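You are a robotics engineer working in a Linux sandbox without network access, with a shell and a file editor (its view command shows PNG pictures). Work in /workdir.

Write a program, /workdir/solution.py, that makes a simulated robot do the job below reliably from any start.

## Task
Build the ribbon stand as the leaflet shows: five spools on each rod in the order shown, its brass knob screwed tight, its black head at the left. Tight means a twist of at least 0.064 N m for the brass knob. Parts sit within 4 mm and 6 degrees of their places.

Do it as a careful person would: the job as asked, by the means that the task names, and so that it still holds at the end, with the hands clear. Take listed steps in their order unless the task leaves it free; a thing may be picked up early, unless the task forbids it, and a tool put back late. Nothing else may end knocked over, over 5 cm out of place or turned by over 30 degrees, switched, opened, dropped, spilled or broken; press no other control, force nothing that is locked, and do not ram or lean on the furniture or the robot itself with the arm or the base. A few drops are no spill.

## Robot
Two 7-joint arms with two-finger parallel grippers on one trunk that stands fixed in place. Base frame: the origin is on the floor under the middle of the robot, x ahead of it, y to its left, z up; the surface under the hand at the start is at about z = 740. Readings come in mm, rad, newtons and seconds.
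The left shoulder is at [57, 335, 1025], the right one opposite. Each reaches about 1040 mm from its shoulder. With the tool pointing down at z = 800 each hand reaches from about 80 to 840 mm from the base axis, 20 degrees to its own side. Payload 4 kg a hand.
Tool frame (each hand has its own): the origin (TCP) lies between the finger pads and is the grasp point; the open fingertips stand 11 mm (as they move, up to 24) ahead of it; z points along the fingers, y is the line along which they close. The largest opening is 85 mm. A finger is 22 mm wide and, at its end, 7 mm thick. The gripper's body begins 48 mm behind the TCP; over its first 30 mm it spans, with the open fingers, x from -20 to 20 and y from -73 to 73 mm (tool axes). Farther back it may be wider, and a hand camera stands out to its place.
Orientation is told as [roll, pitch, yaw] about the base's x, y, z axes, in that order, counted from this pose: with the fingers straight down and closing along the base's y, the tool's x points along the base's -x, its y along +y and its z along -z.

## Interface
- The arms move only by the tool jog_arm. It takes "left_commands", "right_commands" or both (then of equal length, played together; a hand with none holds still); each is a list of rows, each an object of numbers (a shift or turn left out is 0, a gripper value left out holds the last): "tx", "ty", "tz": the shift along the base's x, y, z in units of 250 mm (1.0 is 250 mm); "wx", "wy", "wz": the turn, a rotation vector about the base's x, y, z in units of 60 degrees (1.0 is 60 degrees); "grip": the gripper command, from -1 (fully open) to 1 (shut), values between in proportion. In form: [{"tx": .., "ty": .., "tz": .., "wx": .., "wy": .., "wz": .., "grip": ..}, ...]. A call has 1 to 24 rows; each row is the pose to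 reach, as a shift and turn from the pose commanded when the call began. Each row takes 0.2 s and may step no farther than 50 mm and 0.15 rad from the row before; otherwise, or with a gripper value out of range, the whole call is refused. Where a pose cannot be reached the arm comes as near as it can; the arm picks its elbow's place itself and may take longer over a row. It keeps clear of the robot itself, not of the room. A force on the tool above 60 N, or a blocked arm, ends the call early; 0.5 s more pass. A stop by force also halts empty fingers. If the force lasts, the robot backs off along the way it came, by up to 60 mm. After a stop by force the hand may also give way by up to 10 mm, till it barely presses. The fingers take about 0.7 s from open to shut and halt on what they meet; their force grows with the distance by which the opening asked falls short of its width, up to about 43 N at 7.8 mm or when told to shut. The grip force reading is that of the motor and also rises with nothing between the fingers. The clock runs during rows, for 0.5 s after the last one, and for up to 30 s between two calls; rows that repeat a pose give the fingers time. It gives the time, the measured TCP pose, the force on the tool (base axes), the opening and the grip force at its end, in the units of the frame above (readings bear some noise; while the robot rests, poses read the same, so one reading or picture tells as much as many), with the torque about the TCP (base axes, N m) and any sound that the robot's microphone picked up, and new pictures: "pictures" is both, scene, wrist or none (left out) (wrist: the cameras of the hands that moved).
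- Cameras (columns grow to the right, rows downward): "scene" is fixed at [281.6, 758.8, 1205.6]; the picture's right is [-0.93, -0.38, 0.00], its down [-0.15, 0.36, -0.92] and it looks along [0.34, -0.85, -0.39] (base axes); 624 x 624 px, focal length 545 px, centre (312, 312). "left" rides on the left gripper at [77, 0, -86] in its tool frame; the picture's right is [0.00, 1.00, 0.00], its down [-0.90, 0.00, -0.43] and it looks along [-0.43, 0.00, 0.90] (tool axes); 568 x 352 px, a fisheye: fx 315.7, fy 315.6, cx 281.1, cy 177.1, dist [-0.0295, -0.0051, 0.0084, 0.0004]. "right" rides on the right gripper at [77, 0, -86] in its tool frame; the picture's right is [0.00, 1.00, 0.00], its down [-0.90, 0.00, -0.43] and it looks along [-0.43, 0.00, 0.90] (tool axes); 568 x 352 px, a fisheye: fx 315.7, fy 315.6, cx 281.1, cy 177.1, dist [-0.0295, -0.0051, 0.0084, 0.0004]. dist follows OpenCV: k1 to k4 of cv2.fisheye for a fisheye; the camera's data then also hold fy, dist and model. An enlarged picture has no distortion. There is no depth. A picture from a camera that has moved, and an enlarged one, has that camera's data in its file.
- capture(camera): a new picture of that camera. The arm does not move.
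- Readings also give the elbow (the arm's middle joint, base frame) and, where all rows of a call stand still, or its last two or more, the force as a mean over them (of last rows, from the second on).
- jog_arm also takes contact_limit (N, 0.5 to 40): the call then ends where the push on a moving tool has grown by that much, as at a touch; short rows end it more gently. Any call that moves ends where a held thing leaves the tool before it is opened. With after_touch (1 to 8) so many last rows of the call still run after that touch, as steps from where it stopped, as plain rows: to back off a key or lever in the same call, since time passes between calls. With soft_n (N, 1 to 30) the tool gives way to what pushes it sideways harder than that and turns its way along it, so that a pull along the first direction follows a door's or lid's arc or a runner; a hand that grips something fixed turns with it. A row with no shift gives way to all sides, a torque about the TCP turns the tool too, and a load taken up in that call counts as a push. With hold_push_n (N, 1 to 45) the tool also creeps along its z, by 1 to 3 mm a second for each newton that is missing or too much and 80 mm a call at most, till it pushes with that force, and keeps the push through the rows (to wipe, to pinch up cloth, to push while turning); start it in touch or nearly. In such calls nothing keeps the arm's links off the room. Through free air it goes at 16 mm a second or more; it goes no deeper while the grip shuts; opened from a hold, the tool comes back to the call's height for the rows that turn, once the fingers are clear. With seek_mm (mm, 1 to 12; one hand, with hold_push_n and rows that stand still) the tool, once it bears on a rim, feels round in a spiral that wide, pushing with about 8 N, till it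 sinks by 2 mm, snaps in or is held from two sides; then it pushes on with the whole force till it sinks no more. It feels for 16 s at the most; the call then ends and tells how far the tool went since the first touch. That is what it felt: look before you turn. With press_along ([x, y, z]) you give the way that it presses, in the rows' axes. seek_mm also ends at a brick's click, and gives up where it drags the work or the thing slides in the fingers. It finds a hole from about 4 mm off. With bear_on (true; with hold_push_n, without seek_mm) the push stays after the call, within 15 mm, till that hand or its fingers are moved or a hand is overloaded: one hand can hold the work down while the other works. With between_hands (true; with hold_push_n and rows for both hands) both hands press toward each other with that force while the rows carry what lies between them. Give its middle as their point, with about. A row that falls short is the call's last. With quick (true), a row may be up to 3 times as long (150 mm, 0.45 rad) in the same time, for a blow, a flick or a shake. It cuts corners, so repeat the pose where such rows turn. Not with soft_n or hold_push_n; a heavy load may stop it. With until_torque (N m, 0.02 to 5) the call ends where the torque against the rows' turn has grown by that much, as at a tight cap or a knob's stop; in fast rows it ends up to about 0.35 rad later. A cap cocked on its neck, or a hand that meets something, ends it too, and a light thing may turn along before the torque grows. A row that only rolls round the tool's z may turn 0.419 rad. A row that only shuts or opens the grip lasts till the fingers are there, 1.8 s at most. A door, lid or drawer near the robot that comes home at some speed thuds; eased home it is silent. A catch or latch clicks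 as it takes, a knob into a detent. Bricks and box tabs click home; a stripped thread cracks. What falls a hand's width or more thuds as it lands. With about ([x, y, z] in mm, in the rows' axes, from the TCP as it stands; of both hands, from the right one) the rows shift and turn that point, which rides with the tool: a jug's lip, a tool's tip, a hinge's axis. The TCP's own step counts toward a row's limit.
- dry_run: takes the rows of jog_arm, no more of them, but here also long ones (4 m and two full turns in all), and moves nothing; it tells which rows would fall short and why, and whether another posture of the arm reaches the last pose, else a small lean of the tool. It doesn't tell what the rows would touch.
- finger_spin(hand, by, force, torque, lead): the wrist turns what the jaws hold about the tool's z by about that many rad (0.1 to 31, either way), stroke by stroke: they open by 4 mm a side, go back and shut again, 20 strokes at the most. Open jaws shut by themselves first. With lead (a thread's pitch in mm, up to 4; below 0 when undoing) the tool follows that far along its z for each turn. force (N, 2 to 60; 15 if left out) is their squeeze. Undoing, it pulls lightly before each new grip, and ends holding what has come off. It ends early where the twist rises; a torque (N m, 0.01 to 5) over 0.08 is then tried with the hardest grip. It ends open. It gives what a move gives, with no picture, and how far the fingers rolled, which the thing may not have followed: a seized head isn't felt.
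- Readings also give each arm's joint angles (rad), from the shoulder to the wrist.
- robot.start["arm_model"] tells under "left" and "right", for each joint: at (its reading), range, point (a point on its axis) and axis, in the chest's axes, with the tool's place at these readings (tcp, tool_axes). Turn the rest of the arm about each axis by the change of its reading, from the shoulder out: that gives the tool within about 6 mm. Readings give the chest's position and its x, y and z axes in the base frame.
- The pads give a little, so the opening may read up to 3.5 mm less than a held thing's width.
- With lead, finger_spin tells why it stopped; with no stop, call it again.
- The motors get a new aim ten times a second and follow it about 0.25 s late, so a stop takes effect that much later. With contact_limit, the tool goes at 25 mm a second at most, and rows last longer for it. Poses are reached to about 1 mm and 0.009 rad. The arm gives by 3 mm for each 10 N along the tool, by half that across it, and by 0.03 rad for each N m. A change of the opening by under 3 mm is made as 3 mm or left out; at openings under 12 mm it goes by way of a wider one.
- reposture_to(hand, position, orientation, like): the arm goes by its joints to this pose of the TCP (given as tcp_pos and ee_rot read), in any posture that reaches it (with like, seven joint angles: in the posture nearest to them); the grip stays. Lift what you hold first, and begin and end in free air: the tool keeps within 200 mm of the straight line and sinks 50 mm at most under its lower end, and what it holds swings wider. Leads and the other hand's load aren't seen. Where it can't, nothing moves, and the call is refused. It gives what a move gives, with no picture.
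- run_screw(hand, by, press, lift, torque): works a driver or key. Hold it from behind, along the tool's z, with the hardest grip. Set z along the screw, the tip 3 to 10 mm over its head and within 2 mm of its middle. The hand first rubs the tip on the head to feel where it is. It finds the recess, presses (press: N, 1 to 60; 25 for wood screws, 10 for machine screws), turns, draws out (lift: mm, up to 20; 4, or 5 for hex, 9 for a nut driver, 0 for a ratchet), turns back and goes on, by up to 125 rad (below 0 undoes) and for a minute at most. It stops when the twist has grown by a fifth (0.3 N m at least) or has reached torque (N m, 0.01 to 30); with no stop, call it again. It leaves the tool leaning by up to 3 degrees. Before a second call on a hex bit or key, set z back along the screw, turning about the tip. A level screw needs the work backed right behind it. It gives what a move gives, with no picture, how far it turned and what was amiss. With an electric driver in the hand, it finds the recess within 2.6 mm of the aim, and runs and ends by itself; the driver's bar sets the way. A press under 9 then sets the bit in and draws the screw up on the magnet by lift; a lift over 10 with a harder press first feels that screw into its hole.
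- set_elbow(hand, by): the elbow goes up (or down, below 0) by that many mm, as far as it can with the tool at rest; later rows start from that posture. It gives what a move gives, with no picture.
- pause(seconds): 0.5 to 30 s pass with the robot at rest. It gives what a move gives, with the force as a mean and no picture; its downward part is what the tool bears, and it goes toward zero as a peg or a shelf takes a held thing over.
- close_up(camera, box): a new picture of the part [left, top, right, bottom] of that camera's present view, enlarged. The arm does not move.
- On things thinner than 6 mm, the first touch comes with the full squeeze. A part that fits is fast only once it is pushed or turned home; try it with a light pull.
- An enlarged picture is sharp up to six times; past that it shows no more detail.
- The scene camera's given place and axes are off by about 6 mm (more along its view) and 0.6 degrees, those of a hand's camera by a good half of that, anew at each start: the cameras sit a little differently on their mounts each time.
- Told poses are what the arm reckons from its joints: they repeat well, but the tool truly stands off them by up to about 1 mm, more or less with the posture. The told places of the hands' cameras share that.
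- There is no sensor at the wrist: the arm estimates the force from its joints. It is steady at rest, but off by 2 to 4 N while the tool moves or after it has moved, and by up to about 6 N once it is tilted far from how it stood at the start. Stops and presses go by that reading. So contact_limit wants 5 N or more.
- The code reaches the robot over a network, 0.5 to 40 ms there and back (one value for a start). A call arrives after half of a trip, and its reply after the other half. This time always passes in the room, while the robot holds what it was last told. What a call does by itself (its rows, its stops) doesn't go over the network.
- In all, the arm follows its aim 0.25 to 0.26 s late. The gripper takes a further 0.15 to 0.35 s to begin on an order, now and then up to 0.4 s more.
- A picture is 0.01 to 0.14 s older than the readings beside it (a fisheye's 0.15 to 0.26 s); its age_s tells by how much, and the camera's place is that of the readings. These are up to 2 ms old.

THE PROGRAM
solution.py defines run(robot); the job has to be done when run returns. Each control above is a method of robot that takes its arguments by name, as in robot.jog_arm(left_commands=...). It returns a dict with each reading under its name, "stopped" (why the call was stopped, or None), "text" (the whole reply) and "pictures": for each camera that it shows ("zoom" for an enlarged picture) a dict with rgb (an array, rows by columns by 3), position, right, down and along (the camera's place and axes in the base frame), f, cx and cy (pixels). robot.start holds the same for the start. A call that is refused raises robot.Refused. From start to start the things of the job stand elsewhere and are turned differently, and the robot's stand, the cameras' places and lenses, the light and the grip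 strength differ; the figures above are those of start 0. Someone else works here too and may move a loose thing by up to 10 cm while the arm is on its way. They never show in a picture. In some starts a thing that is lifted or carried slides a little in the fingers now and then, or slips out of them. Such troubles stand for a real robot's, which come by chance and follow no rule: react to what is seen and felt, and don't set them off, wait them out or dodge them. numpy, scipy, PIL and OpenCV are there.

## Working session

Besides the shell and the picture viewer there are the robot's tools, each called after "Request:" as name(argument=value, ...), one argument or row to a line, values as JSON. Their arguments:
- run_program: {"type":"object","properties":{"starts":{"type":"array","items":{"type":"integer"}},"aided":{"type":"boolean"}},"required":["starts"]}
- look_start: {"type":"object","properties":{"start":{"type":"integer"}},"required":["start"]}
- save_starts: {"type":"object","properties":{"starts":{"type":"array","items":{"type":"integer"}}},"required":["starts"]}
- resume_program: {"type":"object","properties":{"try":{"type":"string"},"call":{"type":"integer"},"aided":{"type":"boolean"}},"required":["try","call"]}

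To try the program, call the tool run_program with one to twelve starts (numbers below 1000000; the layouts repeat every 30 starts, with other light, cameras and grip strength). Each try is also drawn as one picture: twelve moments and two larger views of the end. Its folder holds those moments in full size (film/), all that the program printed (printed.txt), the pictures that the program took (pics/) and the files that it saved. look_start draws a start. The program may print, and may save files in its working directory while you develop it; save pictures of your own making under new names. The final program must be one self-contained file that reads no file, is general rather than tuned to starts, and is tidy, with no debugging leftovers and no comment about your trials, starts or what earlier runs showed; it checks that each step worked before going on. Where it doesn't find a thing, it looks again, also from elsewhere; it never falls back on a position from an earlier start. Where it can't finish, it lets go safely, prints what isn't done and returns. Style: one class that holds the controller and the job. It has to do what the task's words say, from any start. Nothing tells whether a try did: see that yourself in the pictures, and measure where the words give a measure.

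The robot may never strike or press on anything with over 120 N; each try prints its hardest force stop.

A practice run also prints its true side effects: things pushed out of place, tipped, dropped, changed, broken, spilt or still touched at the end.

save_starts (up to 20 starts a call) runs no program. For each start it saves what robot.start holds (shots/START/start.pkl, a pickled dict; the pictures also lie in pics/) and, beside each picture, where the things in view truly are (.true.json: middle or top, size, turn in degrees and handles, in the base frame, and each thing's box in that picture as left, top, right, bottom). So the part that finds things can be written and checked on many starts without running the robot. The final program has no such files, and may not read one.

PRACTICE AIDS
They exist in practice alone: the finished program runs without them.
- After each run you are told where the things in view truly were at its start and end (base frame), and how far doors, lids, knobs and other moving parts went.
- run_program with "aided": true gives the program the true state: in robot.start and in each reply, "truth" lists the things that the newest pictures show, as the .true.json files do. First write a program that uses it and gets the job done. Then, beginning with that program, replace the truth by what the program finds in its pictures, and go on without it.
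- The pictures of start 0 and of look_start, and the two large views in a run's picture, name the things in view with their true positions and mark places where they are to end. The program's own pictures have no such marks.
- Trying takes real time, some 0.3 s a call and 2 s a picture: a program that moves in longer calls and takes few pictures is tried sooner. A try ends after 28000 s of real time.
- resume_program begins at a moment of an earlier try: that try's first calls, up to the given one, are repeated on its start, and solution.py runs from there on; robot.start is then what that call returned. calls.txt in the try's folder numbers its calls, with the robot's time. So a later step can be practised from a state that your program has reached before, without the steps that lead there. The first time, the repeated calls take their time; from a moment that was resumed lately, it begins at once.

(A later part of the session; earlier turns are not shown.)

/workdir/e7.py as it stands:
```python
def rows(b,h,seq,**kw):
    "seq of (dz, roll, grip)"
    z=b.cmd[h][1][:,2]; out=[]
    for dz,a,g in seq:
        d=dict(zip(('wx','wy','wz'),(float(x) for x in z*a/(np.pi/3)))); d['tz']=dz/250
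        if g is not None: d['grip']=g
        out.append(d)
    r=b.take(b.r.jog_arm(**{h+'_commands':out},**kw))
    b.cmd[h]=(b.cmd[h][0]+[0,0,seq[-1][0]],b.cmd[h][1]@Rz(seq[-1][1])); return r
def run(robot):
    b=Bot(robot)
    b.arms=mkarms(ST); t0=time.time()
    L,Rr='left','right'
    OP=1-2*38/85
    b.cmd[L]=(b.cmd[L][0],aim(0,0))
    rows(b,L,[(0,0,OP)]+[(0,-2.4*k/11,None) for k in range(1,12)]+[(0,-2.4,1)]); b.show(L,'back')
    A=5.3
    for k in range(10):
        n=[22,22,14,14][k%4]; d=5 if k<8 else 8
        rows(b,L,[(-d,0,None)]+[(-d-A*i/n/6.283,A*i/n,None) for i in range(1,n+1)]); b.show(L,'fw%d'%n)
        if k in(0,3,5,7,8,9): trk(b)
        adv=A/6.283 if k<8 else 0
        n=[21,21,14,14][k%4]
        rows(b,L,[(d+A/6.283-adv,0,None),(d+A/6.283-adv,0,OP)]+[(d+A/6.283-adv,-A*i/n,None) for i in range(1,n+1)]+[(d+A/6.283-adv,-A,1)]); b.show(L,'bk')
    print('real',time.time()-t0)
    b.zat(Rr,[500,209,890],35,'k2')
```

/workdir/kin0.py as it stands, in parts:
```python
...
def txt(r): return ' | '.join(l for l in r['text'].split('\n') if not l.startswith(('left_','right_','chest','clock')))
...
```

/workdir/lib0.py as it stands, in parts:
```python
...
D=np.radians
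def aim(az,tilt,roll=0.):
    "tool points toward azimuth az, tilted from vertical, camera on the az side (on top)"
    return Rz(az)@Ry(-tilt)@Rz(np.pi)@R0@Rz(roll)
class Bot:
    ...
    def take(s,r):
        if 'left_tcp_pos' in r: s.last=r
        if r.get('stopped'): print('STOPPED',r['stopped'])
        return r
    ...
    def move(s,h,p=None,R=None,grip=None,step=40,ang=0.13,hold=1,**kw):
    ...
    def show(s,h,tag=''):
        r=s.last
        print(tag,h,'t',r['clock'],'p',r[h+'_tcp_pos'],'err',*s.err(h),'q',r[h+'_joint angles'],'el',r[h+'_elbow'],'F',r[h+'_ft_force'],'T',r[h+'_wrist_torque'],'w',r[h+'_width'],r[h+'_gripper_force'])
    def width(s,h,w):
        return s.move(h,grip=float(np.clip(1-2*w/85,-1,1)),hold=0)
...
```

```bash
cd /workdir; cat runs/013_start7/printed.txt | sed -e 's/el \[[^]]*\]//' -e "s/('spool r', //; s/('brass k', //" | head -18 | cut -c1-200; tail -3 runs/013_start7/calls.txt
```

```text
back left t 31.2 p [500.2, 209.0, 921.2] err [-0.1  0.2  0.1] [-0.001 -0.001  0.004] q [0.648, 0.508, 0.571, 1.682, -0.311, 1.04, -2.379]  F [1.2, 0.0, -0.1] T [-0.07, 0.22, 0.09] w 27.5 24.9
fw22 left t 36.6 p [500.9, 208.9, 920.1] err [0.6 0.1 4.8] [ 0.001 -0.004  0.004] q [-0.241, 0.613, -0.805, 1.648, 0.489, 1.089, 2.192]  F [0.1, 1.3, 9.1] T [-0.22, 0.02, 0.09] w 27.5 25.4
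   T [[501.0, 208.0, 816.0], 152.0, 0), [501.0, 208.0, 902.0], 0.0, 0)]
bk left t 43.6 p [500.0, 209.2, 920.2] err [-0.3  0.4 -0.1] [-0.001 -0.004 -0.001] q [0.894, 0.621, 0.995, 1.696, -0.569, 1.138, -2.135]  F [-0.9, -0.5, 0.4] T [0.03, -0.06, 0.03] w 27.5 24.8
fw22 left t 49.1 p [501.5, 209.0, 919.1] err [1.2 0.2 4.7] [-0.    -0.003  0.001] q [-0.218, 0.599, -0.757, 1.651, 0.456, 1.073, 2.227]  F [0.4, -0.2, 10.2] T [-0.17, 0.11, 0.03] w 27.5 24.5
bk left t 56.2 p [500.2, 209.2, 919.5] err [-0.1  0.4  0.1] [-0.003 -0.003  0.002] q [0.883, 0.618, 0.979, 1.696, -0.562, 1.133, -2.143]  F [-0.1, -1.2, 2.1] T [0.07, 0.12, -0.02] w 27.5 24.4
fw14 left t 61.5 p [500.3, 208.6, 918.2] err [ 0.  -0.2  4.6] [-0.001 -0.005 -0.003] q [-0.456, 1.038, -1.536, 1.648, 1.047, 1.499, 1.738]  F [-0.6, -0.5, 8.3] T [-0.05, -0.04, 0.17] w 27.5 25.2
bk left t 68.1 p [499.8, 208.5, 918.6] err [-0.5 -0.3  0. ] [0.    0.    0.002] q [1.047, 0.894, 1.466, 1.7, -0.902, 1.408, -1.843]  F [-0.7, 0.1, 0.4] T [0.05, -0.06, 0.14] w 27.5 24.7
fw14 left t 73.0 p [501.1, 208.8, 917.3] err [0.8 0.  4.6] [-0.001 -0.003  0.001] q [-0.45, 0.948, -1.412, 1.646, 0.953, 1.395, 1.808]  F [0.3, 0.4, 8.2] T [0.01, 0.01, 0.05] w 27.5 24.8
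   T [[500.0, 209.0, 816.0], 145.0, 0), [500.0, 208.0, 900.0], 168.0, 0)]
bk left t 79.7 p [499.9, 208.6, 917.8] err [-0.4 -0.2  0.1] [-0.001  0.001  0.004] q [1.054, 0.948, 1.536, 1.7, -0.955, 1.468, -1.801]  F [-0.7, 0.6, 1.4] T [-0.04, 0.05, 0.13] w 27.5 24.9
fw22 left t 84.9 p [500.9, 208.1, 916.3] err [ 0.6 -0.7  4.4] [ 0.003 -0.003  0.001] q [-0.213, 0.604, -0.757, 1.651, 0.464, 1.072, 2.215]  F [0.1, 1.8, 7.9] T [-0.42, 0.2, 0.03] w 27.5 25.0
bk left t 92.1 p [500.3, 209.1, 917.3] err [0.  0.3 0.4] [-0.001 -0.001  0.002] q [0.836, 0.592, 0.888, 1.695, -0.506, 1.101, -2.196]  F [0.7, 1.0, -0.2] T [-0.21, 0.34, 0.05] w 27.5 25.1
fw22 left t 97.4 p [501.2, 208.5, 915.8] err [ 0.9 -0.3  4.8] [-0.    -0.007  0.004] q [-0.227, 0.607, -0.775, 1.658, 0.475, 1.068, 2.204]  F [0.0, 0.4, 10.1] T [-0.16, 0.31, 0.01] w 27.5 24.7
   T [[501.0, 208.0, 816.0], 142.0, 0), [501.0, 208.0, 898.0], -78.0, 0)]
bk left t 104.6 p [500.1, 209.0, 916.2] err [-0.2  0.2  0.2] [ 0.004 -0.001 -0.003] q [0.878, 0.62, 0.962, 1.696, -0.552, 1.124, -2.15]  F [0.9, -0.6, 0.4] T [0.06, 0.2, 0.01] w 27.5 24.3
fw14 left t 109.6 p [500.4, 207.9, 914.8] err [ 0.1 -0.9  4.6] [ 0.001 -0.005  0.   ] q [-0.449, 0.974, -1.442, 1.651, 0.983, 1.417, 1.784]  F [0.1, 0.2, 10.5] T [-0.18, 0.22, -0.06] w 27.2 24.8
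bk left t 116.1 p [500.0, 209.3, 915.9] err [-0.3  0.5  0.7] [ 0.006 -0.001  0.004] q [1.047, 0.887, 1.449, 1.703, -0.892, 1.388, -1.852]  F [0.2, 0.5, 1.3] T [-0.18, 0.14, 0.04] w 27.5 24.0
38 152.1 s jog_arm
39 152.1 s capture
40 152.1 s close_up
```

```bash
cd /workdir
python3 - <<'E'
s=open('e7.py').read()
open('kin0.py','a').write(s[:s.index('def run')])
E
cat > e8.py <<'E'
def rel(b,tag):
    r=b.r.capture(camera='right'); T={t['name']:t for t in r['truth'] if abs(t['centre'][1]-209)<40 and abs(t['centre'][0]-500)<40}
    if 'brass knob' not in T: r=b.r.capture(camera='scene'); T={t['name']:t for t in r['truth'] if abs(t['centre'][1]-209)<40 and abs(t['centre'][0]-500)<40}
    print(tag,'REL',(T['brass knob']['yaw']-T['spool rod']['yaw'])%360,T['spool rod']['yaw'],T['brass knob']['centre'],b.last['left_wrist_torque'],b.last['right_wrist_torque'])
def run(robot):
    b=Bot(robot); t0=time.time()
    L,Rr='left','right'
    rel(b,'start')
    rows(b,L,[(-16*k/4,0,None) for k in range(1,5)]+[(-16,0.1*k,None) for k in range(1,21)]); b.show(L); rel(b,'pressed hard')
    rows(b,L,[(16*k/2,0,None) for k in range(1,3)]); b.show(L); rel(b,'released')
    az=D(70); u=np.array([np.cos(az),np.sin(az),0]); g=np.array([500,209,800.])-10*u; R=aim(az,D(70))
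    b.move(Rr,g-70*u+[0,0,20],R,grip=0); b.move(Rr,g,step=25); b.width(Rr,0); b.show(Rr); rel(b,'held')
    for k in range(3):
        rows(b,L,[(0,-0.15,None)]*3); rel(b,'undo')
    for tq in (0.03,0.064,0.08,0.16,0.3,0.6,1.2):
        r=b.take(robot.finger_spin(hand=L,by=1.5,lead=1.0,torque=tq)); print(txt(r)); rel(b,'spin %g t%g'%(tq,r['clock']))
E
cat lib0.py kin0.py e8.py > solution.py
```

```text
(no output)
```

Request:
resume_program(
  try="013_start7",
  call=38,
  aided=true,
)

```text
start 7: the program ran to its end; ended at 246 s after 29 calls; force stops 0; side effects: rack rod is still touched; picture: runs/014_start7/film.png
truly, at the start (base frame, mm): stand base middle [487.0, 22.0, 749.0], turned -93.0 degrees; side panel middle [702.0, 174.0, 815.0], turned -63.0 degrees; side panel middle [730.0, 121.0, 815.0], turned -63.0 degrees; spool rod middle [500.0, 209.0, 816.0], turned 153.0 degrees; red ribbon spool middle [730.0, -230.0, 751.0], turned 111.0 degrees; orange ribbon spool middle [710.0, -120.0, 751.0], turned 127.0 degrees; yellow ribbon spool middle [494.0, -285.0, 751.0], turned -98.0 degrees; green ribbon spool middle [571.0, -149.0, 751.0], turned 148.0 degrees; teal ribbon spool middle [403.0, -270.0, 751.0], turned 64.0 degrees; spool rod middle [433.0, 291.0, 816.0], turned 112.0 degrees; black ribbon spool middle [598.0, -303.0, 751.0], turned -67.0 degrees; blue ribbon spool middle [468.0, -136.0, 751.0], turned -16.0 degrees; purple ribbon spool middle [725.0, 325.0, 751.0], turned -148.0 degrees; pink ribbon spool middle [498.0, -370.0, 751.0], turned -146.0 degrees; white ribbon spool middle [749.0, -327.0, 751.0], turned 168.0 degrees; brass knob middle [411.0, 441.0, 754.0], turned -58.0 degrees
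truly, at the end (base frame, mm): stand base middle [487.0, 22.0, 749.0], turned -93.0 degrees; side panel middle [702.0, 174.0, 815.0], turned -63.0 degrees; side panel middle [730.0, 121.0, 815.0], turned -63.0 degrees; spool rod middle [498.0, 205.0, 823.0], turned -68.0 degrees; red ribbon spool middle [730.0, -230.0, 751.0], turned 111.0 degrees; orange ribbon spool middle [710.0, -120.0, 751.0], turned 127.0 degrees; yellow ribbon spool middle [494.0, -285.0, 751.0], turned -98.0 degrees; green ribbon spool middle [571.0, -149.0, 751.0], turned 148.0 degrees; teal ribbon spool middle [403.0, -270.0, 751.0], turned 64.0 degrees; spool rod middle [433.0, 291.0, 816.0], turned 112.0 degrees; black ribbon spool middle [598.0, -303.0, 751.0], turned -67.0 degrees; blue ribbon spool middle [468.0, -136.0, 751.0], turned -16.0 degrees; purple ribbon spool middle [725.0, 325.0, 751.0], turned -148.0 degrees; pink ribbon spool middle [498.0, -370.0, 751.0], turned -146.0 degrees; brass knob middle [499.0, 207.0, 904.0], turned 81.0 degrees; brass knob middle [541.0, 352.0, 754.0], turned -90.0 degrees
0, 210.0, 897.0] [0.19, 0.11, 0.04] [0.17, -0.37, -0.01]
 left t 157.4 p [502.1, 208.3, 905.7] err [ 2.6 -0.9  7.4] [-0.    -0.007  0.001] q [0.513, 0.503, 0.363, 1.702, -0.211, 0.965, -0.478] el [240.8, 234.0, 1392.1] F [-0.4, -0.6, 12.9] T [0.13, 0.04, 0.05] w 27.5 25.3
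pressed hard REL 149.0 -103.0 [504.0, 208.0, 897.0] [0.13, 0.04, 0.05] [0.14, -0.34, -0.03]
 left t 158.3 p [499.7, 208.6, 914.7] err [ 0.2 -0.6  0.4] [ 0.002  0.002 -0.003] q [0.517, 0.49, 0.367, 1.688, -0.201, 1.002, -0.485] el [237.0, 236.0, 1394.9] F [-0.7, -1.0, 0.9] T [0.22, 0.07, 0.07] w 27.5 24.5
released REL 149.0 -103.0 [501.0, 209.0, 906.0] [0.22, 0.07, 0.07] [0.15, -0.34, -0.03]
 right t 162.7 p [496.7, 199.3, 800.3] err [ 0.1 -0.3  0.3] [0.002 0.003 0.002] q [0.19, 1.272, -0.677, 1.869, 0.511, -0.759, 0.546] el [455.1, -260.9, 1152.1] F [2.0, -0.9, 0.3] T [0.03, -0.29, -0.31] w 9.5 24.9
held REL 149.0 -103.0 [501.0, 209.0, 906.0] [0.39, 0.2, 0.0] [0.03, -0.29, -0.31]
undo REL 149.0 -95.0 [501.0, 209.0, 905.0] [0.04, -0.15, -0.15] [0.1, -0.12, -0.26]
undo REL 149.0 -86.0 [501.0, 210.0, 905.0] [0.03, 0.04, 0.02] [0.03, -0.18, -0.25]
undo REL 149.0 -78.0 [501.0, 209.0, 905.0] [0.17, 0.25, -0.09] [-0.06, -0.19, -0.28]
STOPPED the twist at the wrist rose to the torque asked for
fingers rolled: 0.017 | strokes: 2 | stopped: the twist at the wrist rose to the torque asked for
spin 0.03 t177.1 REL 149.0 -80.0 [500.0, 209.0, 905.0] [-0.09, 0.21, -0.01] [-0.04, -0.24, -0.09]
STOPPED the twist at the wrist rose to the torque asked for
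fingers rolled: 0.035 | strokes: 2 | stopped: the twist at the wrist rose to the torque asked for
spin 0.064 t189 REL 149.0 -83.0 [500.0, 209.0, 905.0] [-0.05, 0.29, -0.08] [-0.19, -0.31, -0.25]
STOPPED the twist at the wrist rose to the torque asked for
fingers rolled: 0.035 | strokes: 2 | stopped: the twist at the wrist rose to the torque asked for
spin 0.08 t200.9 REL 150.0 -86.0 [499.0, 208.0, 905.0] [-0.07, 0.03, -0.03] [0.13, -0.36, -0.32]
fingers rolled: 1.501 | strokes: 2
spin 0.16 t210.1 REL 149.0 -171.0 [499.0, 207.0, 905.0] [-0.08, -0.05, -0.05] [-0.06, -0.37, -0.25]
fingers rolled: 1.501 | strokes: 2
spin 0.3 t217.7 REL 149.0 103.0 [499.0, 207.0, 905.0] [-0.05, 0.1, 0.1] [-0.03, -0.35, -0.4]
fingers rolled: 1.501 | strokes: 2
spin 0.6 t225.4 REL 149.0 17.0 [499.0, 207.0, 904.0] [0.03, 0.05, 0.06] [0.02, -0.33, -0.16]
fingers rolled: 1.501 | strokes: 2
spin 1.2 t246.3 REL 149.0 -68.0 [499.0, 207.0, 904.0] [0.03, 0.05, 0.18] [-0.1, -0.22, -0.21]
```

```bash
cd /workdir; cat runs/014_start7/printed.txt | sed -e 's/el \[[^]]*\]//'  | head -12 | cut -c1-200
```

```text
start REL 149.0 8.0 [499.0, 210.0, 897.0] [0.19, 0.11, 0.04] [0.17, -0.37, -0.01]
 left t 157.4 p [502.1, 208.3, 905.7] err [ 2.6 -0.9  7.4] [-0.    -0.007  0.001] q [0.513, 0.503, 0.363, 1.702, -0.211, 0.965, -0.478]  F [-0.4, -0.6, 12.9] T [0.13, 0.04, 0.05] w 27.5 25.3
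pressed hard REL 149.0 -103.0 [504.0, 208.0, 897.0] [0.13, 0.04, 0.05] [0.14, -0.34, -0.03]
 left t 158.3 p [499.7, 208.6, 914.7] err [ 0.2 -0.6  0.4] [ 0.002  0.002 -0.003] q [0.517, 0.49, 0.367, 1.688, -0.201, 1.002, -0.485]  F [-0.7, -1.0, 0.9] T [0.22, 0.07, 0.07] w 27.5 24.5
released REL 149.0 -103.0 [501.0, 209.0, 906.0] [0.22, 0.07, 0.07] [0.15, -0.34, -0.03]
 right t 162.7 p [496.7, 199.3, 800.3] err [ 0.1 -0.3  0.3] [0.002 0.003 0.002] q [0.19, 1.272, -0.677, 1.869, 0.511, -0.759, 0.546]  F [2.0, -0.9, 0.3] T [0.03, -0.29, -0.31] w 9.5 24.9
held REL 149.0 -103.0 [501.0, 209.0, 906.0] [0.39, 0.2, 0.0] [0.03, -0.29, -0.31]
undo REL 149.0 -95.0 [501.0, 209.0, 905.0] [0.04, -0.15, -0.15] [0.1, -0.12, -0.26]
undo REL 149.0 -86.0 [501.0, 210.0, 905.0] [0.03, 0.04, 0.02] [0.03, -0.18, -0.25]
undo REL 149.0 -78.0 [501.0, 209.0, 905.0] [0.17, 0.25, -0.09] [-0.06, -0.19, -0.28]
STOPPED the twist at the wrist rose to the torque asked for
fingers rolled: 0.017 | strokes: 2 | stopped: the twist at the wrist rose to the torque asked for
```

```bash
cd /workdir; grep -n "116.1" runs/013_start7/calls.txt; python3 - <<'E'
s=open('e8.py').read()
s=s[:s.index("    rows(b,L,[(-16")]+'''    az=D(70); u=np.array([np.cos(az),np.sin(az),0]); g=np.array([500,209,800.])-10*u; R=aim(az,D(70))
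    b.move(Rr,g-70*u+[0,0,20],R,grip=0); b.move(Rr,g,step=25); b.width(Rr,0); b.show(Rr); rel(b,'held')
    for tq in (0.015,0.03,0.045,0.064,0.08,0.1,0.12):
        r=b.take(robot.finger_spin(hand=L,by=1.2,lead=1.0,torque=tq)); print(txt(r)); rel(b,'spin %g t%g'%(tq,r['clock']))
'''
open('e8.py','w').write(s)
E
cat lib0.py kin0.py e8.py > solution.py
```

```text
29:29 116.1 s jog_arm
```

Request:
resume_program(
  try="013_start7",
  call=29,
  aided=true,
)

```text
start 7: the program ran to its end; ended at 201 s after 19 calls; force stops 0; side effects: rack rod is still touched; picture: runs/015_start7/film.png
truly, at the start (base frame, mm): stand base middle [487.0, 22.0, 749.0], turned -93.0 degrees; side panel middle [702.0, 174.0, 815.0], turned -63.0 degrees; side panel middle [730.0, 121.0, 815.0], turned -63.0 degrees; spool rod middle [500.0, 209.0, 816.0], turned 153.0 degrees; red ribbon spool middle [730.0, -230.0, 751.0], turned 111.0 degrees; orange ribbon spool middle [710.0, -120.0, 751.0], turned 127.0 degrees; yellow ribbon spool middle [494.0, -285.0, 751.0], turned -98.0 degrees; green ribbon spool middle [571.0, -149.0, 751.0], turned 148.0 degrees; teal ribbon spool middle [403.0, -270.0, 751.0], turned 64.0 degrees; spool rod middle [433.0, 291.0, 816.0], turned 112.0 degrees; black ribbon spool middle [598.0, -303.0, 751.0], turned -67.0 degrees; blue ribbon spool middle [468.0, -136.0, 751.0], turned -16.0 degrees; purple ribbon spool middle [725.0, 325.0, 751.0], turned -148.0 degrees; pink ribbon spool middle [498.0, -370.0, 751.0], turned -146.0 degrees; white ribbon spool middle [749.0, -327.0, 751.0], turned 168.0 degrees; brass knob middle [411.0, 441.0, 754.0], turned -58.0 degrees
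truly, at the end (base frame, mm): stand base middle [487.0, 22.0, 749.0], turned -93.0 degrees; side panel middle [702.0, 174.0, 815.0], turned -63.0 degrees; side panel middle [730.0, 121.0, 815.0], turned -63.0 degrees; spool rod middle [500.0, 210.0, 816.0], turned 69.0 degrees; red ribbon spool middle [730.0, -230.0, 751.0], turned 111.0 degrees; orange ribbon spool middle [710.0, -120.0, 751.0], turned 127.0 degrees; yellow ribbon spool middle [494.0, -285.0, 751.0], turned -98.0 degrees; green ribbon spool middle [571.0, -149.0, 751.0], turned 148.0 degrees; teal ribbon spool middle [403.0, -270.0, 751.0], turned 64.0 degrees; spool rod middle [433.0, 291.0, 816.0], turned 112.0 degrees; black ribbon spool middle [598.0, -303.0, 751.0], turned -67.0 degrees; blue ribbon spool middle [468.0, -136.0, 751.0], turned -16.0 degrees; purple ribbon spool middle [725.0, 325.0, 751.0], turned -148.0 degrees; pink ribbon spool middle [498.0, -370.0, 751.0], turned -146.0 degrees; brass knob middle [500.0, 210.0, 897.0], turned -142.0 degrees; brass knob middle [541.0, 352.0, 754.0], turned -90.0 degrees
start REL 199.0 139.0 [500.0, 209.0, 897.0] [-0.18, 0.14, 0.04] [-0.02, -0.24, -0.33]
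 right t 120.2 p [496.3, 199.8, 799.7] err [-0.3  0.2 -0.3] [-0.    -0.001 -0.002] q [0.195, 1.271, -0.675, 1.871, 0.501, -0.763, 0.553] el [454.1, -258.0, 1153.0] F [-1.1, -1.0, 0.0] T [0.03, -0.52, -0.37] w 9.5 24.9
held REL 199.0 139.0 [500.0, 209.0, 897.0] [-0.27, 0.01, 0.03] [0.03, -0.52, -0.37]
STOPPED the twist at the wrist rose to the torque asked for
fingers rolled: 0.035 | strokes: 2 | stopped: the twist at the wrist rose to the torque asked for
spin 0.015 t131.6 REL 197.0 139.0 [500.0, 209.0, 897.0] [-0.05, 0.03, 0.05] [0.08, -0.45, -0.38]
STOPPED the twist at the wrist rose to the torque asked for
fingers rolled: 0.314 | strokes: 2 | stopped: the twist at the wrist rose to the torque asked for
spin 0.03 t144.4 REL 172.0 138.0 [500.0, 209.0, 897.0] [0.04, 0.31, 0.05] [0.15, -0.46, -0.28]
STOPPED the twist at the wrist rose to the torque asked for
fingers rolled: 0.035 | strokes: 2 | stopped: the twist at the wrist rose to the torque asked for
spin 0.045 t156.4 REL 167.0 138.0 [500.0, 209.0, 897.0] [-0.03, 0.19, 0.02] [0.18, -0.49, -0.28]
STOPPED the twist at the wrist rose to the torque asked for
fingers rolled: 0.035 | strokes: 2 | stopped: the twist at the wrist rose to the torque asked for
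spin 0.064 t168.4 REL 163.0 137.0 [500.0, 209.0, 897.0] [0.08, 0.12, -0.02] [0.17, -0.4, -0.28]
STOPPED the twist at the wrist rose to the torque asked for
fingers rolled: 0.035 | strokes: 2 | stopped: the twist at the wrist rose to the torque asked for
spin 0.08 t180.1 REL 161.0 136.0 [500.0, 209.0, 897.0] [-0.18, 0.16, 0.07] [-0.03, -0.35, -0.24]
STOPPED the twist at the wrist rose to the torque asked for
fingers rolled: 0.035 | strokes: 2 | stopped: the twist at the wrist rose to the torque asked for
spin 0.1 t192 REL 154.0 133.0 [500.0, 209.0, 897.0] [-0.11, 0.08, 0.02] [0.02, -0.32, -0.27]
fingers rolled: 1.204 | strokes: 2
spin 0.12 t200.9 REL 149.0 69.0 [500.0, 210.0, 897.0] [-0.17, 0.09, 0.0] [0.14, -0.29, -0.23]
```

```bash
cd /workdir && ls && cat lib0.py kin0.py rect.py truth.py mont.py
```

```text
e1.py
e2.py
e3.py
e4.py
e5.py
e6.py
e7.py
e8.py
kin0.py
lib0.py
mont.py
pics
rect.py
runs
shots
solution.py
start0
t.py
truth.py
v
import numpy as np, cv2, pickle, time
from scipy.spatial.transform import Rotation as Rot
R0=np.diag([-1.,1,-1])
def rv(v): return Rot.from_rotvec(v).as_matrix()
def lg(R): return Rot.from_matrix(R).as_rotvec()
def Rz(a): return rv([0,0,a])
def Ry(a): return rv([0,a,0])
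def Rx(a): return rv([a,0,0])
D=np.radians
def aim(az,tilt,roll=0.):
    "tool points toward azimuth az, tilted from vertical, camera on the az side (on top)"
    return Rz(az)@Ry(-tilt)@Rz(np.pi)@R0@Rz(roll)
class Bot:
    def __init__(s,robot):
        s.r=robot; s.last=robot.start; s.cmd={h:s.pose(h) for h in('left','right')}; s.cams=dict(robot.start.get('pictures') or {})
    def pose(s,h,r=None):
        r=r or s.last
        return np.array(r[h+'_tcp_pos'],float), Rot.from_euler('xyz',r[h+'_ee_rot']).as_matrix()@R0
    def take(s,r):
        if 'left_tcp_pos' in r: s.last=r
        if r.get('stopped'): print('STOPPED',r['stopped'])
        return r
    def rows(s,h,poses,grip=None):
        p0,R0_=s.cmd[h]; out=[]
        for p,R in poses:
            t=(p-p0)/250; w=lg(R@R0_.T)/(np.pi/3)
            d=dict(tx=t[0],ty=t[1],tz=t[2],wx=w[0],wy=w[1],wz=w[2])
            d={k:float(v) for k,v in d.items()}
            if grip is not None: d['grip']=float(grip)
            out.append(d)
        return out
    def move(s,h,p=None,R=None,grip=None,step=40,ang=0.13,hold=1,**kw):
        p0,Ra=s.cmd[h]
        p=p0 if p is None else np.array(p,float); R=Ra if R is None else R
        w=lg(R@Ra.T); n=max(1,int(np.ceil(max(np.linalg.norm(p-p0)/step,np.linalg.norm(w)/ang))))
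        P=[(p0+(p-p0)*k/n,rv(w*k/n)@Ra) for k in range(1,n+1)]+[(p,R)]*hold
        while P:
            c,P=P[:22],P[22:]
            r=s.take(s.r.jog_arm(**{h+'_commands':s.rows(h,c,grip)},**kw))
            s.cmd[h]=c[-1]
            if r['stopped'] or np.linalg.norm(s.pose(h)[0]-c[-1][0])>6:
                print('SHORT',txt(r))
                s.cmd[h]=s.pose(h); break
        return r
    def err(s,h):
        p,R=s.pose(h); return np.round(p-s.cmd[h][0],1),np.round(lg(R@s.cmd[h][1].T),3)
    def show(s,h,tag=''):
        r=s.last
        print(tag,h,'t',r['clock'],'p',r[h+'_tcp_pos'],'err',*s.err(h),'q',r[h+'_joint angles'],'el',r[h+'_elbow'],'F',r[h+'_ft_force'],'T',r[h+'_wrist_torque'],'w',r[h+'_width'],r[h+'_gripper_force'])
    def width(s,h,w):
        return s.move(h,grip=float(np.clip(1-2*w/85,-1,1)),hold=0)
    def keep(s,name,pic,h=None):
        d=dict(pic); d['name']=name
        if h: d['tool']=s.pose(h); d['width']=s.last[h+'_width']
        pickle.dump(d,open(name+'.pkl','wb')); cv2.imwrite(name+'.png',pic['rgb'][...,::-1]); return d
    def cap(s,cam,name):
        r=s.r.capture(camera=cam); s.truth=r.get('truth'); s.pic=r['pictures'][cam]
        return s.keep(name,r['pictures'][cam],cam if cam!='scene' else None)
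    def zoom(s,cam,box,name):
        H,W=(624,624) if cam=='scene' else (352,568); box=np.clip(box,0,[W,H,W,H])
        r=s.r.close_up(camera=cam,box=[float(b) for b in box]); s.truth=r.get('truth')
        return s.keep(name,r['pictures']['zoom'],cam if cam!='scene' else None)
    def cam(s,cam):
        if cam not in s.cams: s.cams[cam]=s.r.capture(camera=cam)['pictures'][cam]
        return s.cams[cam]
    def pix(s,cam,P):
        c=s.cam(cam)
        if cam=='scene':
            A=np.array([c['right'],c['down'],c['along']]); v=A@(np.array(P)-c['position'])
            return np.array([c['cx']+c['f']*v[0]/v[2],c['cy']+c['f']*v[1]/v[2]]),np.linalg.norm(v)
        p,R=s.pose(cam); v=R.T@(np.array(P)-p)-[77,0,-86]
        v=np.array([[0,1,0],[-.9025,0,-.4308],[-.4308,0,.9025]])@v
        th=np.arctan2(np.hypot(v[0],v[1]),v[2]); k=c['dist']; td=th*(1+k[0]*th**2+k[1]*th**4+k[2]*th**6+k[3]*th**8)
        u=v[:2]/max(np.hypot(v[0],v[1]),1e-9)*td*c['f']
        return u+[c['cx'],c['cy']],np.linalg.norm(v)
    def zat(s,cam,P,rad,name):
        u,d=s.pix(cam,P); a=rad/d*s.cam(cam)['f']
        return s.zoom(cam,[u[0]-a,u[1]-a,u[0]+a,u[1]+a],name)
def things(robot,name):
    return [t for t in robot.start['truth'] if name in t['name']]
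class Arm:
    def __init__(s,model,chest_p,chest_R,side):
        s.at=np.array(model['at']); s.lim=np.array(model['range']); s.side=side
        A=np.array(chest_R,float).T
        s.pt=np.array(model['point'])@A.T+chest_p; s.ax=np.array(model['axis'])@A.T
        s.ax/=np.linalg.norm(s.ax,axis=1)[:,None]
        s.tcp=A@np.array(model['tcp'])+chest_p; s.R=A@np.array(model['tool_axes']).T
        s.K=np.array([np.cross(np.eye(3),a) for a in s.ax]); s.K2=s.K@s.K
    def fk(s,q):
        d=q-s.at; M=np.eye(3)+np.sin(d)[:,None,None]*s.K+(1-np.cos(d))[:,None,None]*s.K2
        R=np.eye(3); t=np.zeros(3); P=np.empty((7,3)); A=np.empty((7,3))
        for i in range(7):
            P[i]=R@s.pt[i]+t; A[i]=R@s.ax[i]
            R=R@M[i]; t=P[i]-R@s.pt[i]
        return R@s.tcp+t,R@s.R,P,A
    def ik(s,p,R,q,rest=None,it=60):
        q=np.array(q,float)
        for k in range(it):
            pp,RR,P,A=s.fk(q)
            e=np.r_[(p-pp)/300,lg(R@RR.T)]
            J=np.vstack([np.cross(A,pp-P).T/300,A.T])
            Ji=J.T@np.linalg.inv(J@J.T+1e-3*np.eye(6))
            dq=Ji@e
            if rest is not None and k<it-12: dq+=0.3*(np.eye(7)-Ji@J)@(rest-q)
            q=np.clip(q+dq/max(1,np.abs(dq).max()/0.4),s.lim[:,0]+.05,s.lim[:,1]-.05)
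            if np.abs(dq).max()<1e-4: break
        return q,np.linalg.norm(e)
def mkarms(st):
    return {h:Arm(st['arm_model'][h],np.array(st['chest position']),st['chest axes'],h) for h in('left','right')}
REST=np.array([0,0.5,0,1.4,0,1.2,0])
def repost(b,h,p,R,q=None):
    p=np.array(p,float); a=b.arms[h]
    if q is None:
        q,e=a.ik(p,R,REST,REST*[1,1,1,1,1,1,1])
        print('ik',np.round(q,2),round(e,4))
    rot=Rot.from_matrix(R@R0.T).as_euler('xyz')
    r=b.take(b.r.reposture_to(hand=h,position=[float(x) for x in p],orientation=[float(x) for x in rot],like=[float(x) for x in q]))
    b.cmd[h]=(p,R); b.show(h,'repost'); return r
def settle(b,h,n=2):
    p,R=b.cmd[h]
    for i in range(n):
        pp,RR=b.pose(h)
        r=b.take(b.r.jog_arm(**{h+'_commands':b.rows(h,[(2*p-pp,R@RR.T@R)]*2)}))
        b.show(h,'settle')
def txt(r): return ' | '.join(l for l in r['text'].split('\n') if not l.startswith(('left_','right_','chest','clock')))
def tr(b,name,cam='scene'):
    r=b.r.capture(camera=cam)
    o=[t for t in r['truth'] if name in t['name']]
    print('  truth',[(t['name'],t['centre'],t['yaw'],t['tilt']) for t in o]); return o

ST={'arm_model': {'left': {'at': [0.36024, 0.36059, 0.63513, 1.57638, -0.21956, 1.27723, -2.83354], 'range': [[-3.05433, 3.05433], [-2.19911, 2.19911], [-3.05433, 3.05433], [0.03491, 2.53073], [-3.05433, 3.05433], [-2.04204, 2.04204], [-3.05433, 3.05433]], 'point': [[60.0, 330.0, -128.4], [61.9, 335.0, 0.0], [133.6, 314.8, 196.8], [204.6, 282.6, 392.4], [396.2, 337.1, 330.7], [492.9, 367.6, 300.1], [492.9, 367.6, 132.6]], 'axis': [[0.0, 0.0, -1.0], [0.3526, 0.9358, 0.0], [0.3302, -0.1244, 0.9357], [-0.2357, 0.949, 0.2094], [0.9121, 0.2903, -0.2894], [-0.3031, 0.953, 0.0008], [-0.0003, 0.0008, -1.0]], 'slides': [False, False, False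, False, False, False, False], 'tcp': [492.9, 367.7, -9.4], 'tool_axes': [[-1.0, 0.0001, 0.0003], [0.0001, 1.0, 0.0008], [-0.0003, 0.0008, -1.0]]}, 'right': {'at': [0.63059, 0.2817, -0.14957, 1.42244, 0.04136, 1.44112, 2.36213], 'range': [[-3.05433, 3.05433], [-2.19911, 2.19911], [-3.05433, 3.05433], [0.03491, 2.53073], [-3.05433, 3.05433], [-2.04204, 2.04204], [-3.05433, 3.05433]], 'point': [[60.0, -330.0, -128.4], [63.2, -334.3, 0.0], [114.2, -305.0, 202.1], [156.9, -266.0, 404.4], [299.5, -116.1, 377.6], [374.0, -42.1, 363.9], [373.8, -42.0, 196.4]], 'axis': [[0.0, 0.0, 1.0], [-0.5897, 0.8077, 0.0], [-0.2245, -0.1639, -0.9606], [-0.6986, 0.7143, 0.0414], [-0.7051, -0.6972, 0.1299], [-0.7031, 0.7111, 0.0004], [0.0007, 0.0002, 1.0]], 'slides': [False, False, False, False, False, False, False], 'tcp': [373.7, -42.1, 54.4], 'tool_axes': [[-1.0, -0.0002, 0.0007], [-0.0002, 1.0, -0.0002], [-0.0007, -0.0002, -1.0]]}}, 'chest position': [0.0, 0.1, 1024.7], 'chest axes': [[1.0, 0.0, 0.0], [0.0, 1.0, 0.0], [0.0, 0.0, 1.0]]}
def roll(b,h,a,step=0.41,hold=0,dp=(0,0,0),**kw):
    n=int(np.ceil(abs(a)/step)); p,R=b.cmd[h]; z=R[:,2]
    rows=[dict(zip(('wx','wy','wz'),(float(x) for x in z*a*k/n/(np.pi/3)))) for k in range(1,n+1)]
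    for k,d in enumerate(rows): d.update(zip(('tx','ty','tz'),(float(x)/250*min(1,(k+1)/2) for x in dp)))
    rows+=rows[-1:]*hold
    r=b.take(b.r.jog_arm(**{h+'_commands':rows},**kw))
    b.cmd[h]=(b.pose(h)[0],b.pose(h)[1] if r['stopped'] else R@Rz(a)); return r
def trk(b,names=('knob','rod')):
    r=b.r.capture(camera='right')
    print('   T',[(t['name'][:7],t['centre'],t['yaw'],t['tilt']) for t in r['truth'] if any(n in t['name'] for n in names) and abs(t['centre'][1]-209)<40])
def rows(b,h,seq,**kw):
    "seq of (dz, roll, grip)"
    z=b.cmd[h][1][:,2]; out=[]
    for dz,a,g in seq:
        d=dict(zip(('wx','wy','wz'),(float(x) for x in z*a/(np.pi/3)))); d['tz']=dz/250
        if g is not None: d['grip']=g
        out.append(d)
    r=b.take(b.r.jog_arm(**{h+'_commands':out},**kw))
    b.cmd[h]=(b.cmd[h][0]+[0,0,seq[-1][0]],b.cmd[h][1]@Rz(seq[-1][1])); return r
import numpy as np, cv2, pickle
def proj(p,P):
    v=(np.asarray(P)-p['position'])@np.array([p['right'],p['down'],p['along']]).T
    if p.get('model')=='fisheye':
        r=np.hypot(v[...,0],v[...,1]); th=np.arctan2(r,v[...,2]); k=p['dist']; td=th*(1+k[0]*th**2+k[1]*th**4+k[2]*th**6+k[3]*th**8)
        return np.stack([p['cx']+p['f']*td*v[...,0]/r,p['cy']+p['fy']*td*v[...,1]/r],-1)
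    return np.stack([p['cx']+p['f']*v[...,0]/v[...,2],p['cy']+p['f']*v[...,1]/v[...,2]],-1)
def rect(p,o,a,b,ra,rb,s,grid=10):
    u=np.arange(ra[0],ra[1],1/s); w=np.arange(rb[1],rb[0],-1/s)
    P=np.array(o)+u[None,:,None]*np.array(a)+w[:,None,None]*np.array(b)
    m=proj(p,P).astype(np.float32)-0.5
    im=cv2.remap(p['rgb'][...,::-1].copy(),m[...,0],m[...,1],cv2.INTER_CUBIC)
    ov=im.copy()
    for x in np.arange(np.ceil(ra[0]/grid)*grid,ra[1],grid):
        X=int(round((x-ra[0])*s)); cv2.line(ov,(X,0),(X,len(w)),(255,0,0),1); cv2.putText(im,'%g'%x,(X+1,12),0,0.4,(0,0,255));cv2.putText(ov,'%g'%x,(X+1,12),0,0.4,(0,0,255))
    for y in np.arange(np.ceil(rb[0]/grid)*grid,rb[1],grid):
        Y=int(round((rb[1]-y)*s)); cv2.line(ov,(0,Y),(len(u),Y),(255,0,0),1); cv2.putText(im,'%g'%y,(0,Y-1),0,0.4,(0,0,255));cv2.putText(ov,'%g'%y,(0,Y-1),0,0.4,(0,0,255))
    return cv2.addWeighted(im,.7,ov,.3,0)
def L(f): return pickle.load(open(f,'rb'))
import json,pickle,numpy as np
def layout(s):
    T={}
    for c in ['scene','left','right']:
        for t in json.load(open(f'shots/{s}/pics/000_{c}.true.json'))['things']:
            T[(t['name'],tuple(t['centre']))]=t
    return list(T.values())
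import sys, cv2, numpy as np
def mont(files, cols, scale=1.0, out='v/m.png', labels=None):
    ims=[]
    for i,f in enumerate(files):
        im=cv2.imread(f) if isinstance(f,str) else f.copy()
        if scale!=1: im=cv2.resize(im,None,fx=scale,fy=scale,interpolation=cv2.INTER_AREA if scale<1 else cv2.INTER_CUBIC)
        if labels: cv2.putText(im,str(labels[i]),(4,16),0,0.5,(0,0,255),2)
        ims.append(im)
    h=max(i.shape[0] for i in ims); w=max(i.shape[1] for i in ims)
    rows=(len(ims)+cols-1)//cols
    M=np.zeros((rows*h,cols*w,3),np.uint8)
    for k,im in enumerate(ims):
        M[k//cols*h:k//cols*h+im.shape[0],k%cols*w:k%cols*w+im.shape[1]]=im
    cv2.imwrite(out,M)
if __name__=='__main__':
    import os
    mont(sys.argv[4:],int(sys.argv[2]),float(sys.argv[3]),sys.argv[1],[os.path.basename(f)[:-4] for f in sys.argv[4:]])
```

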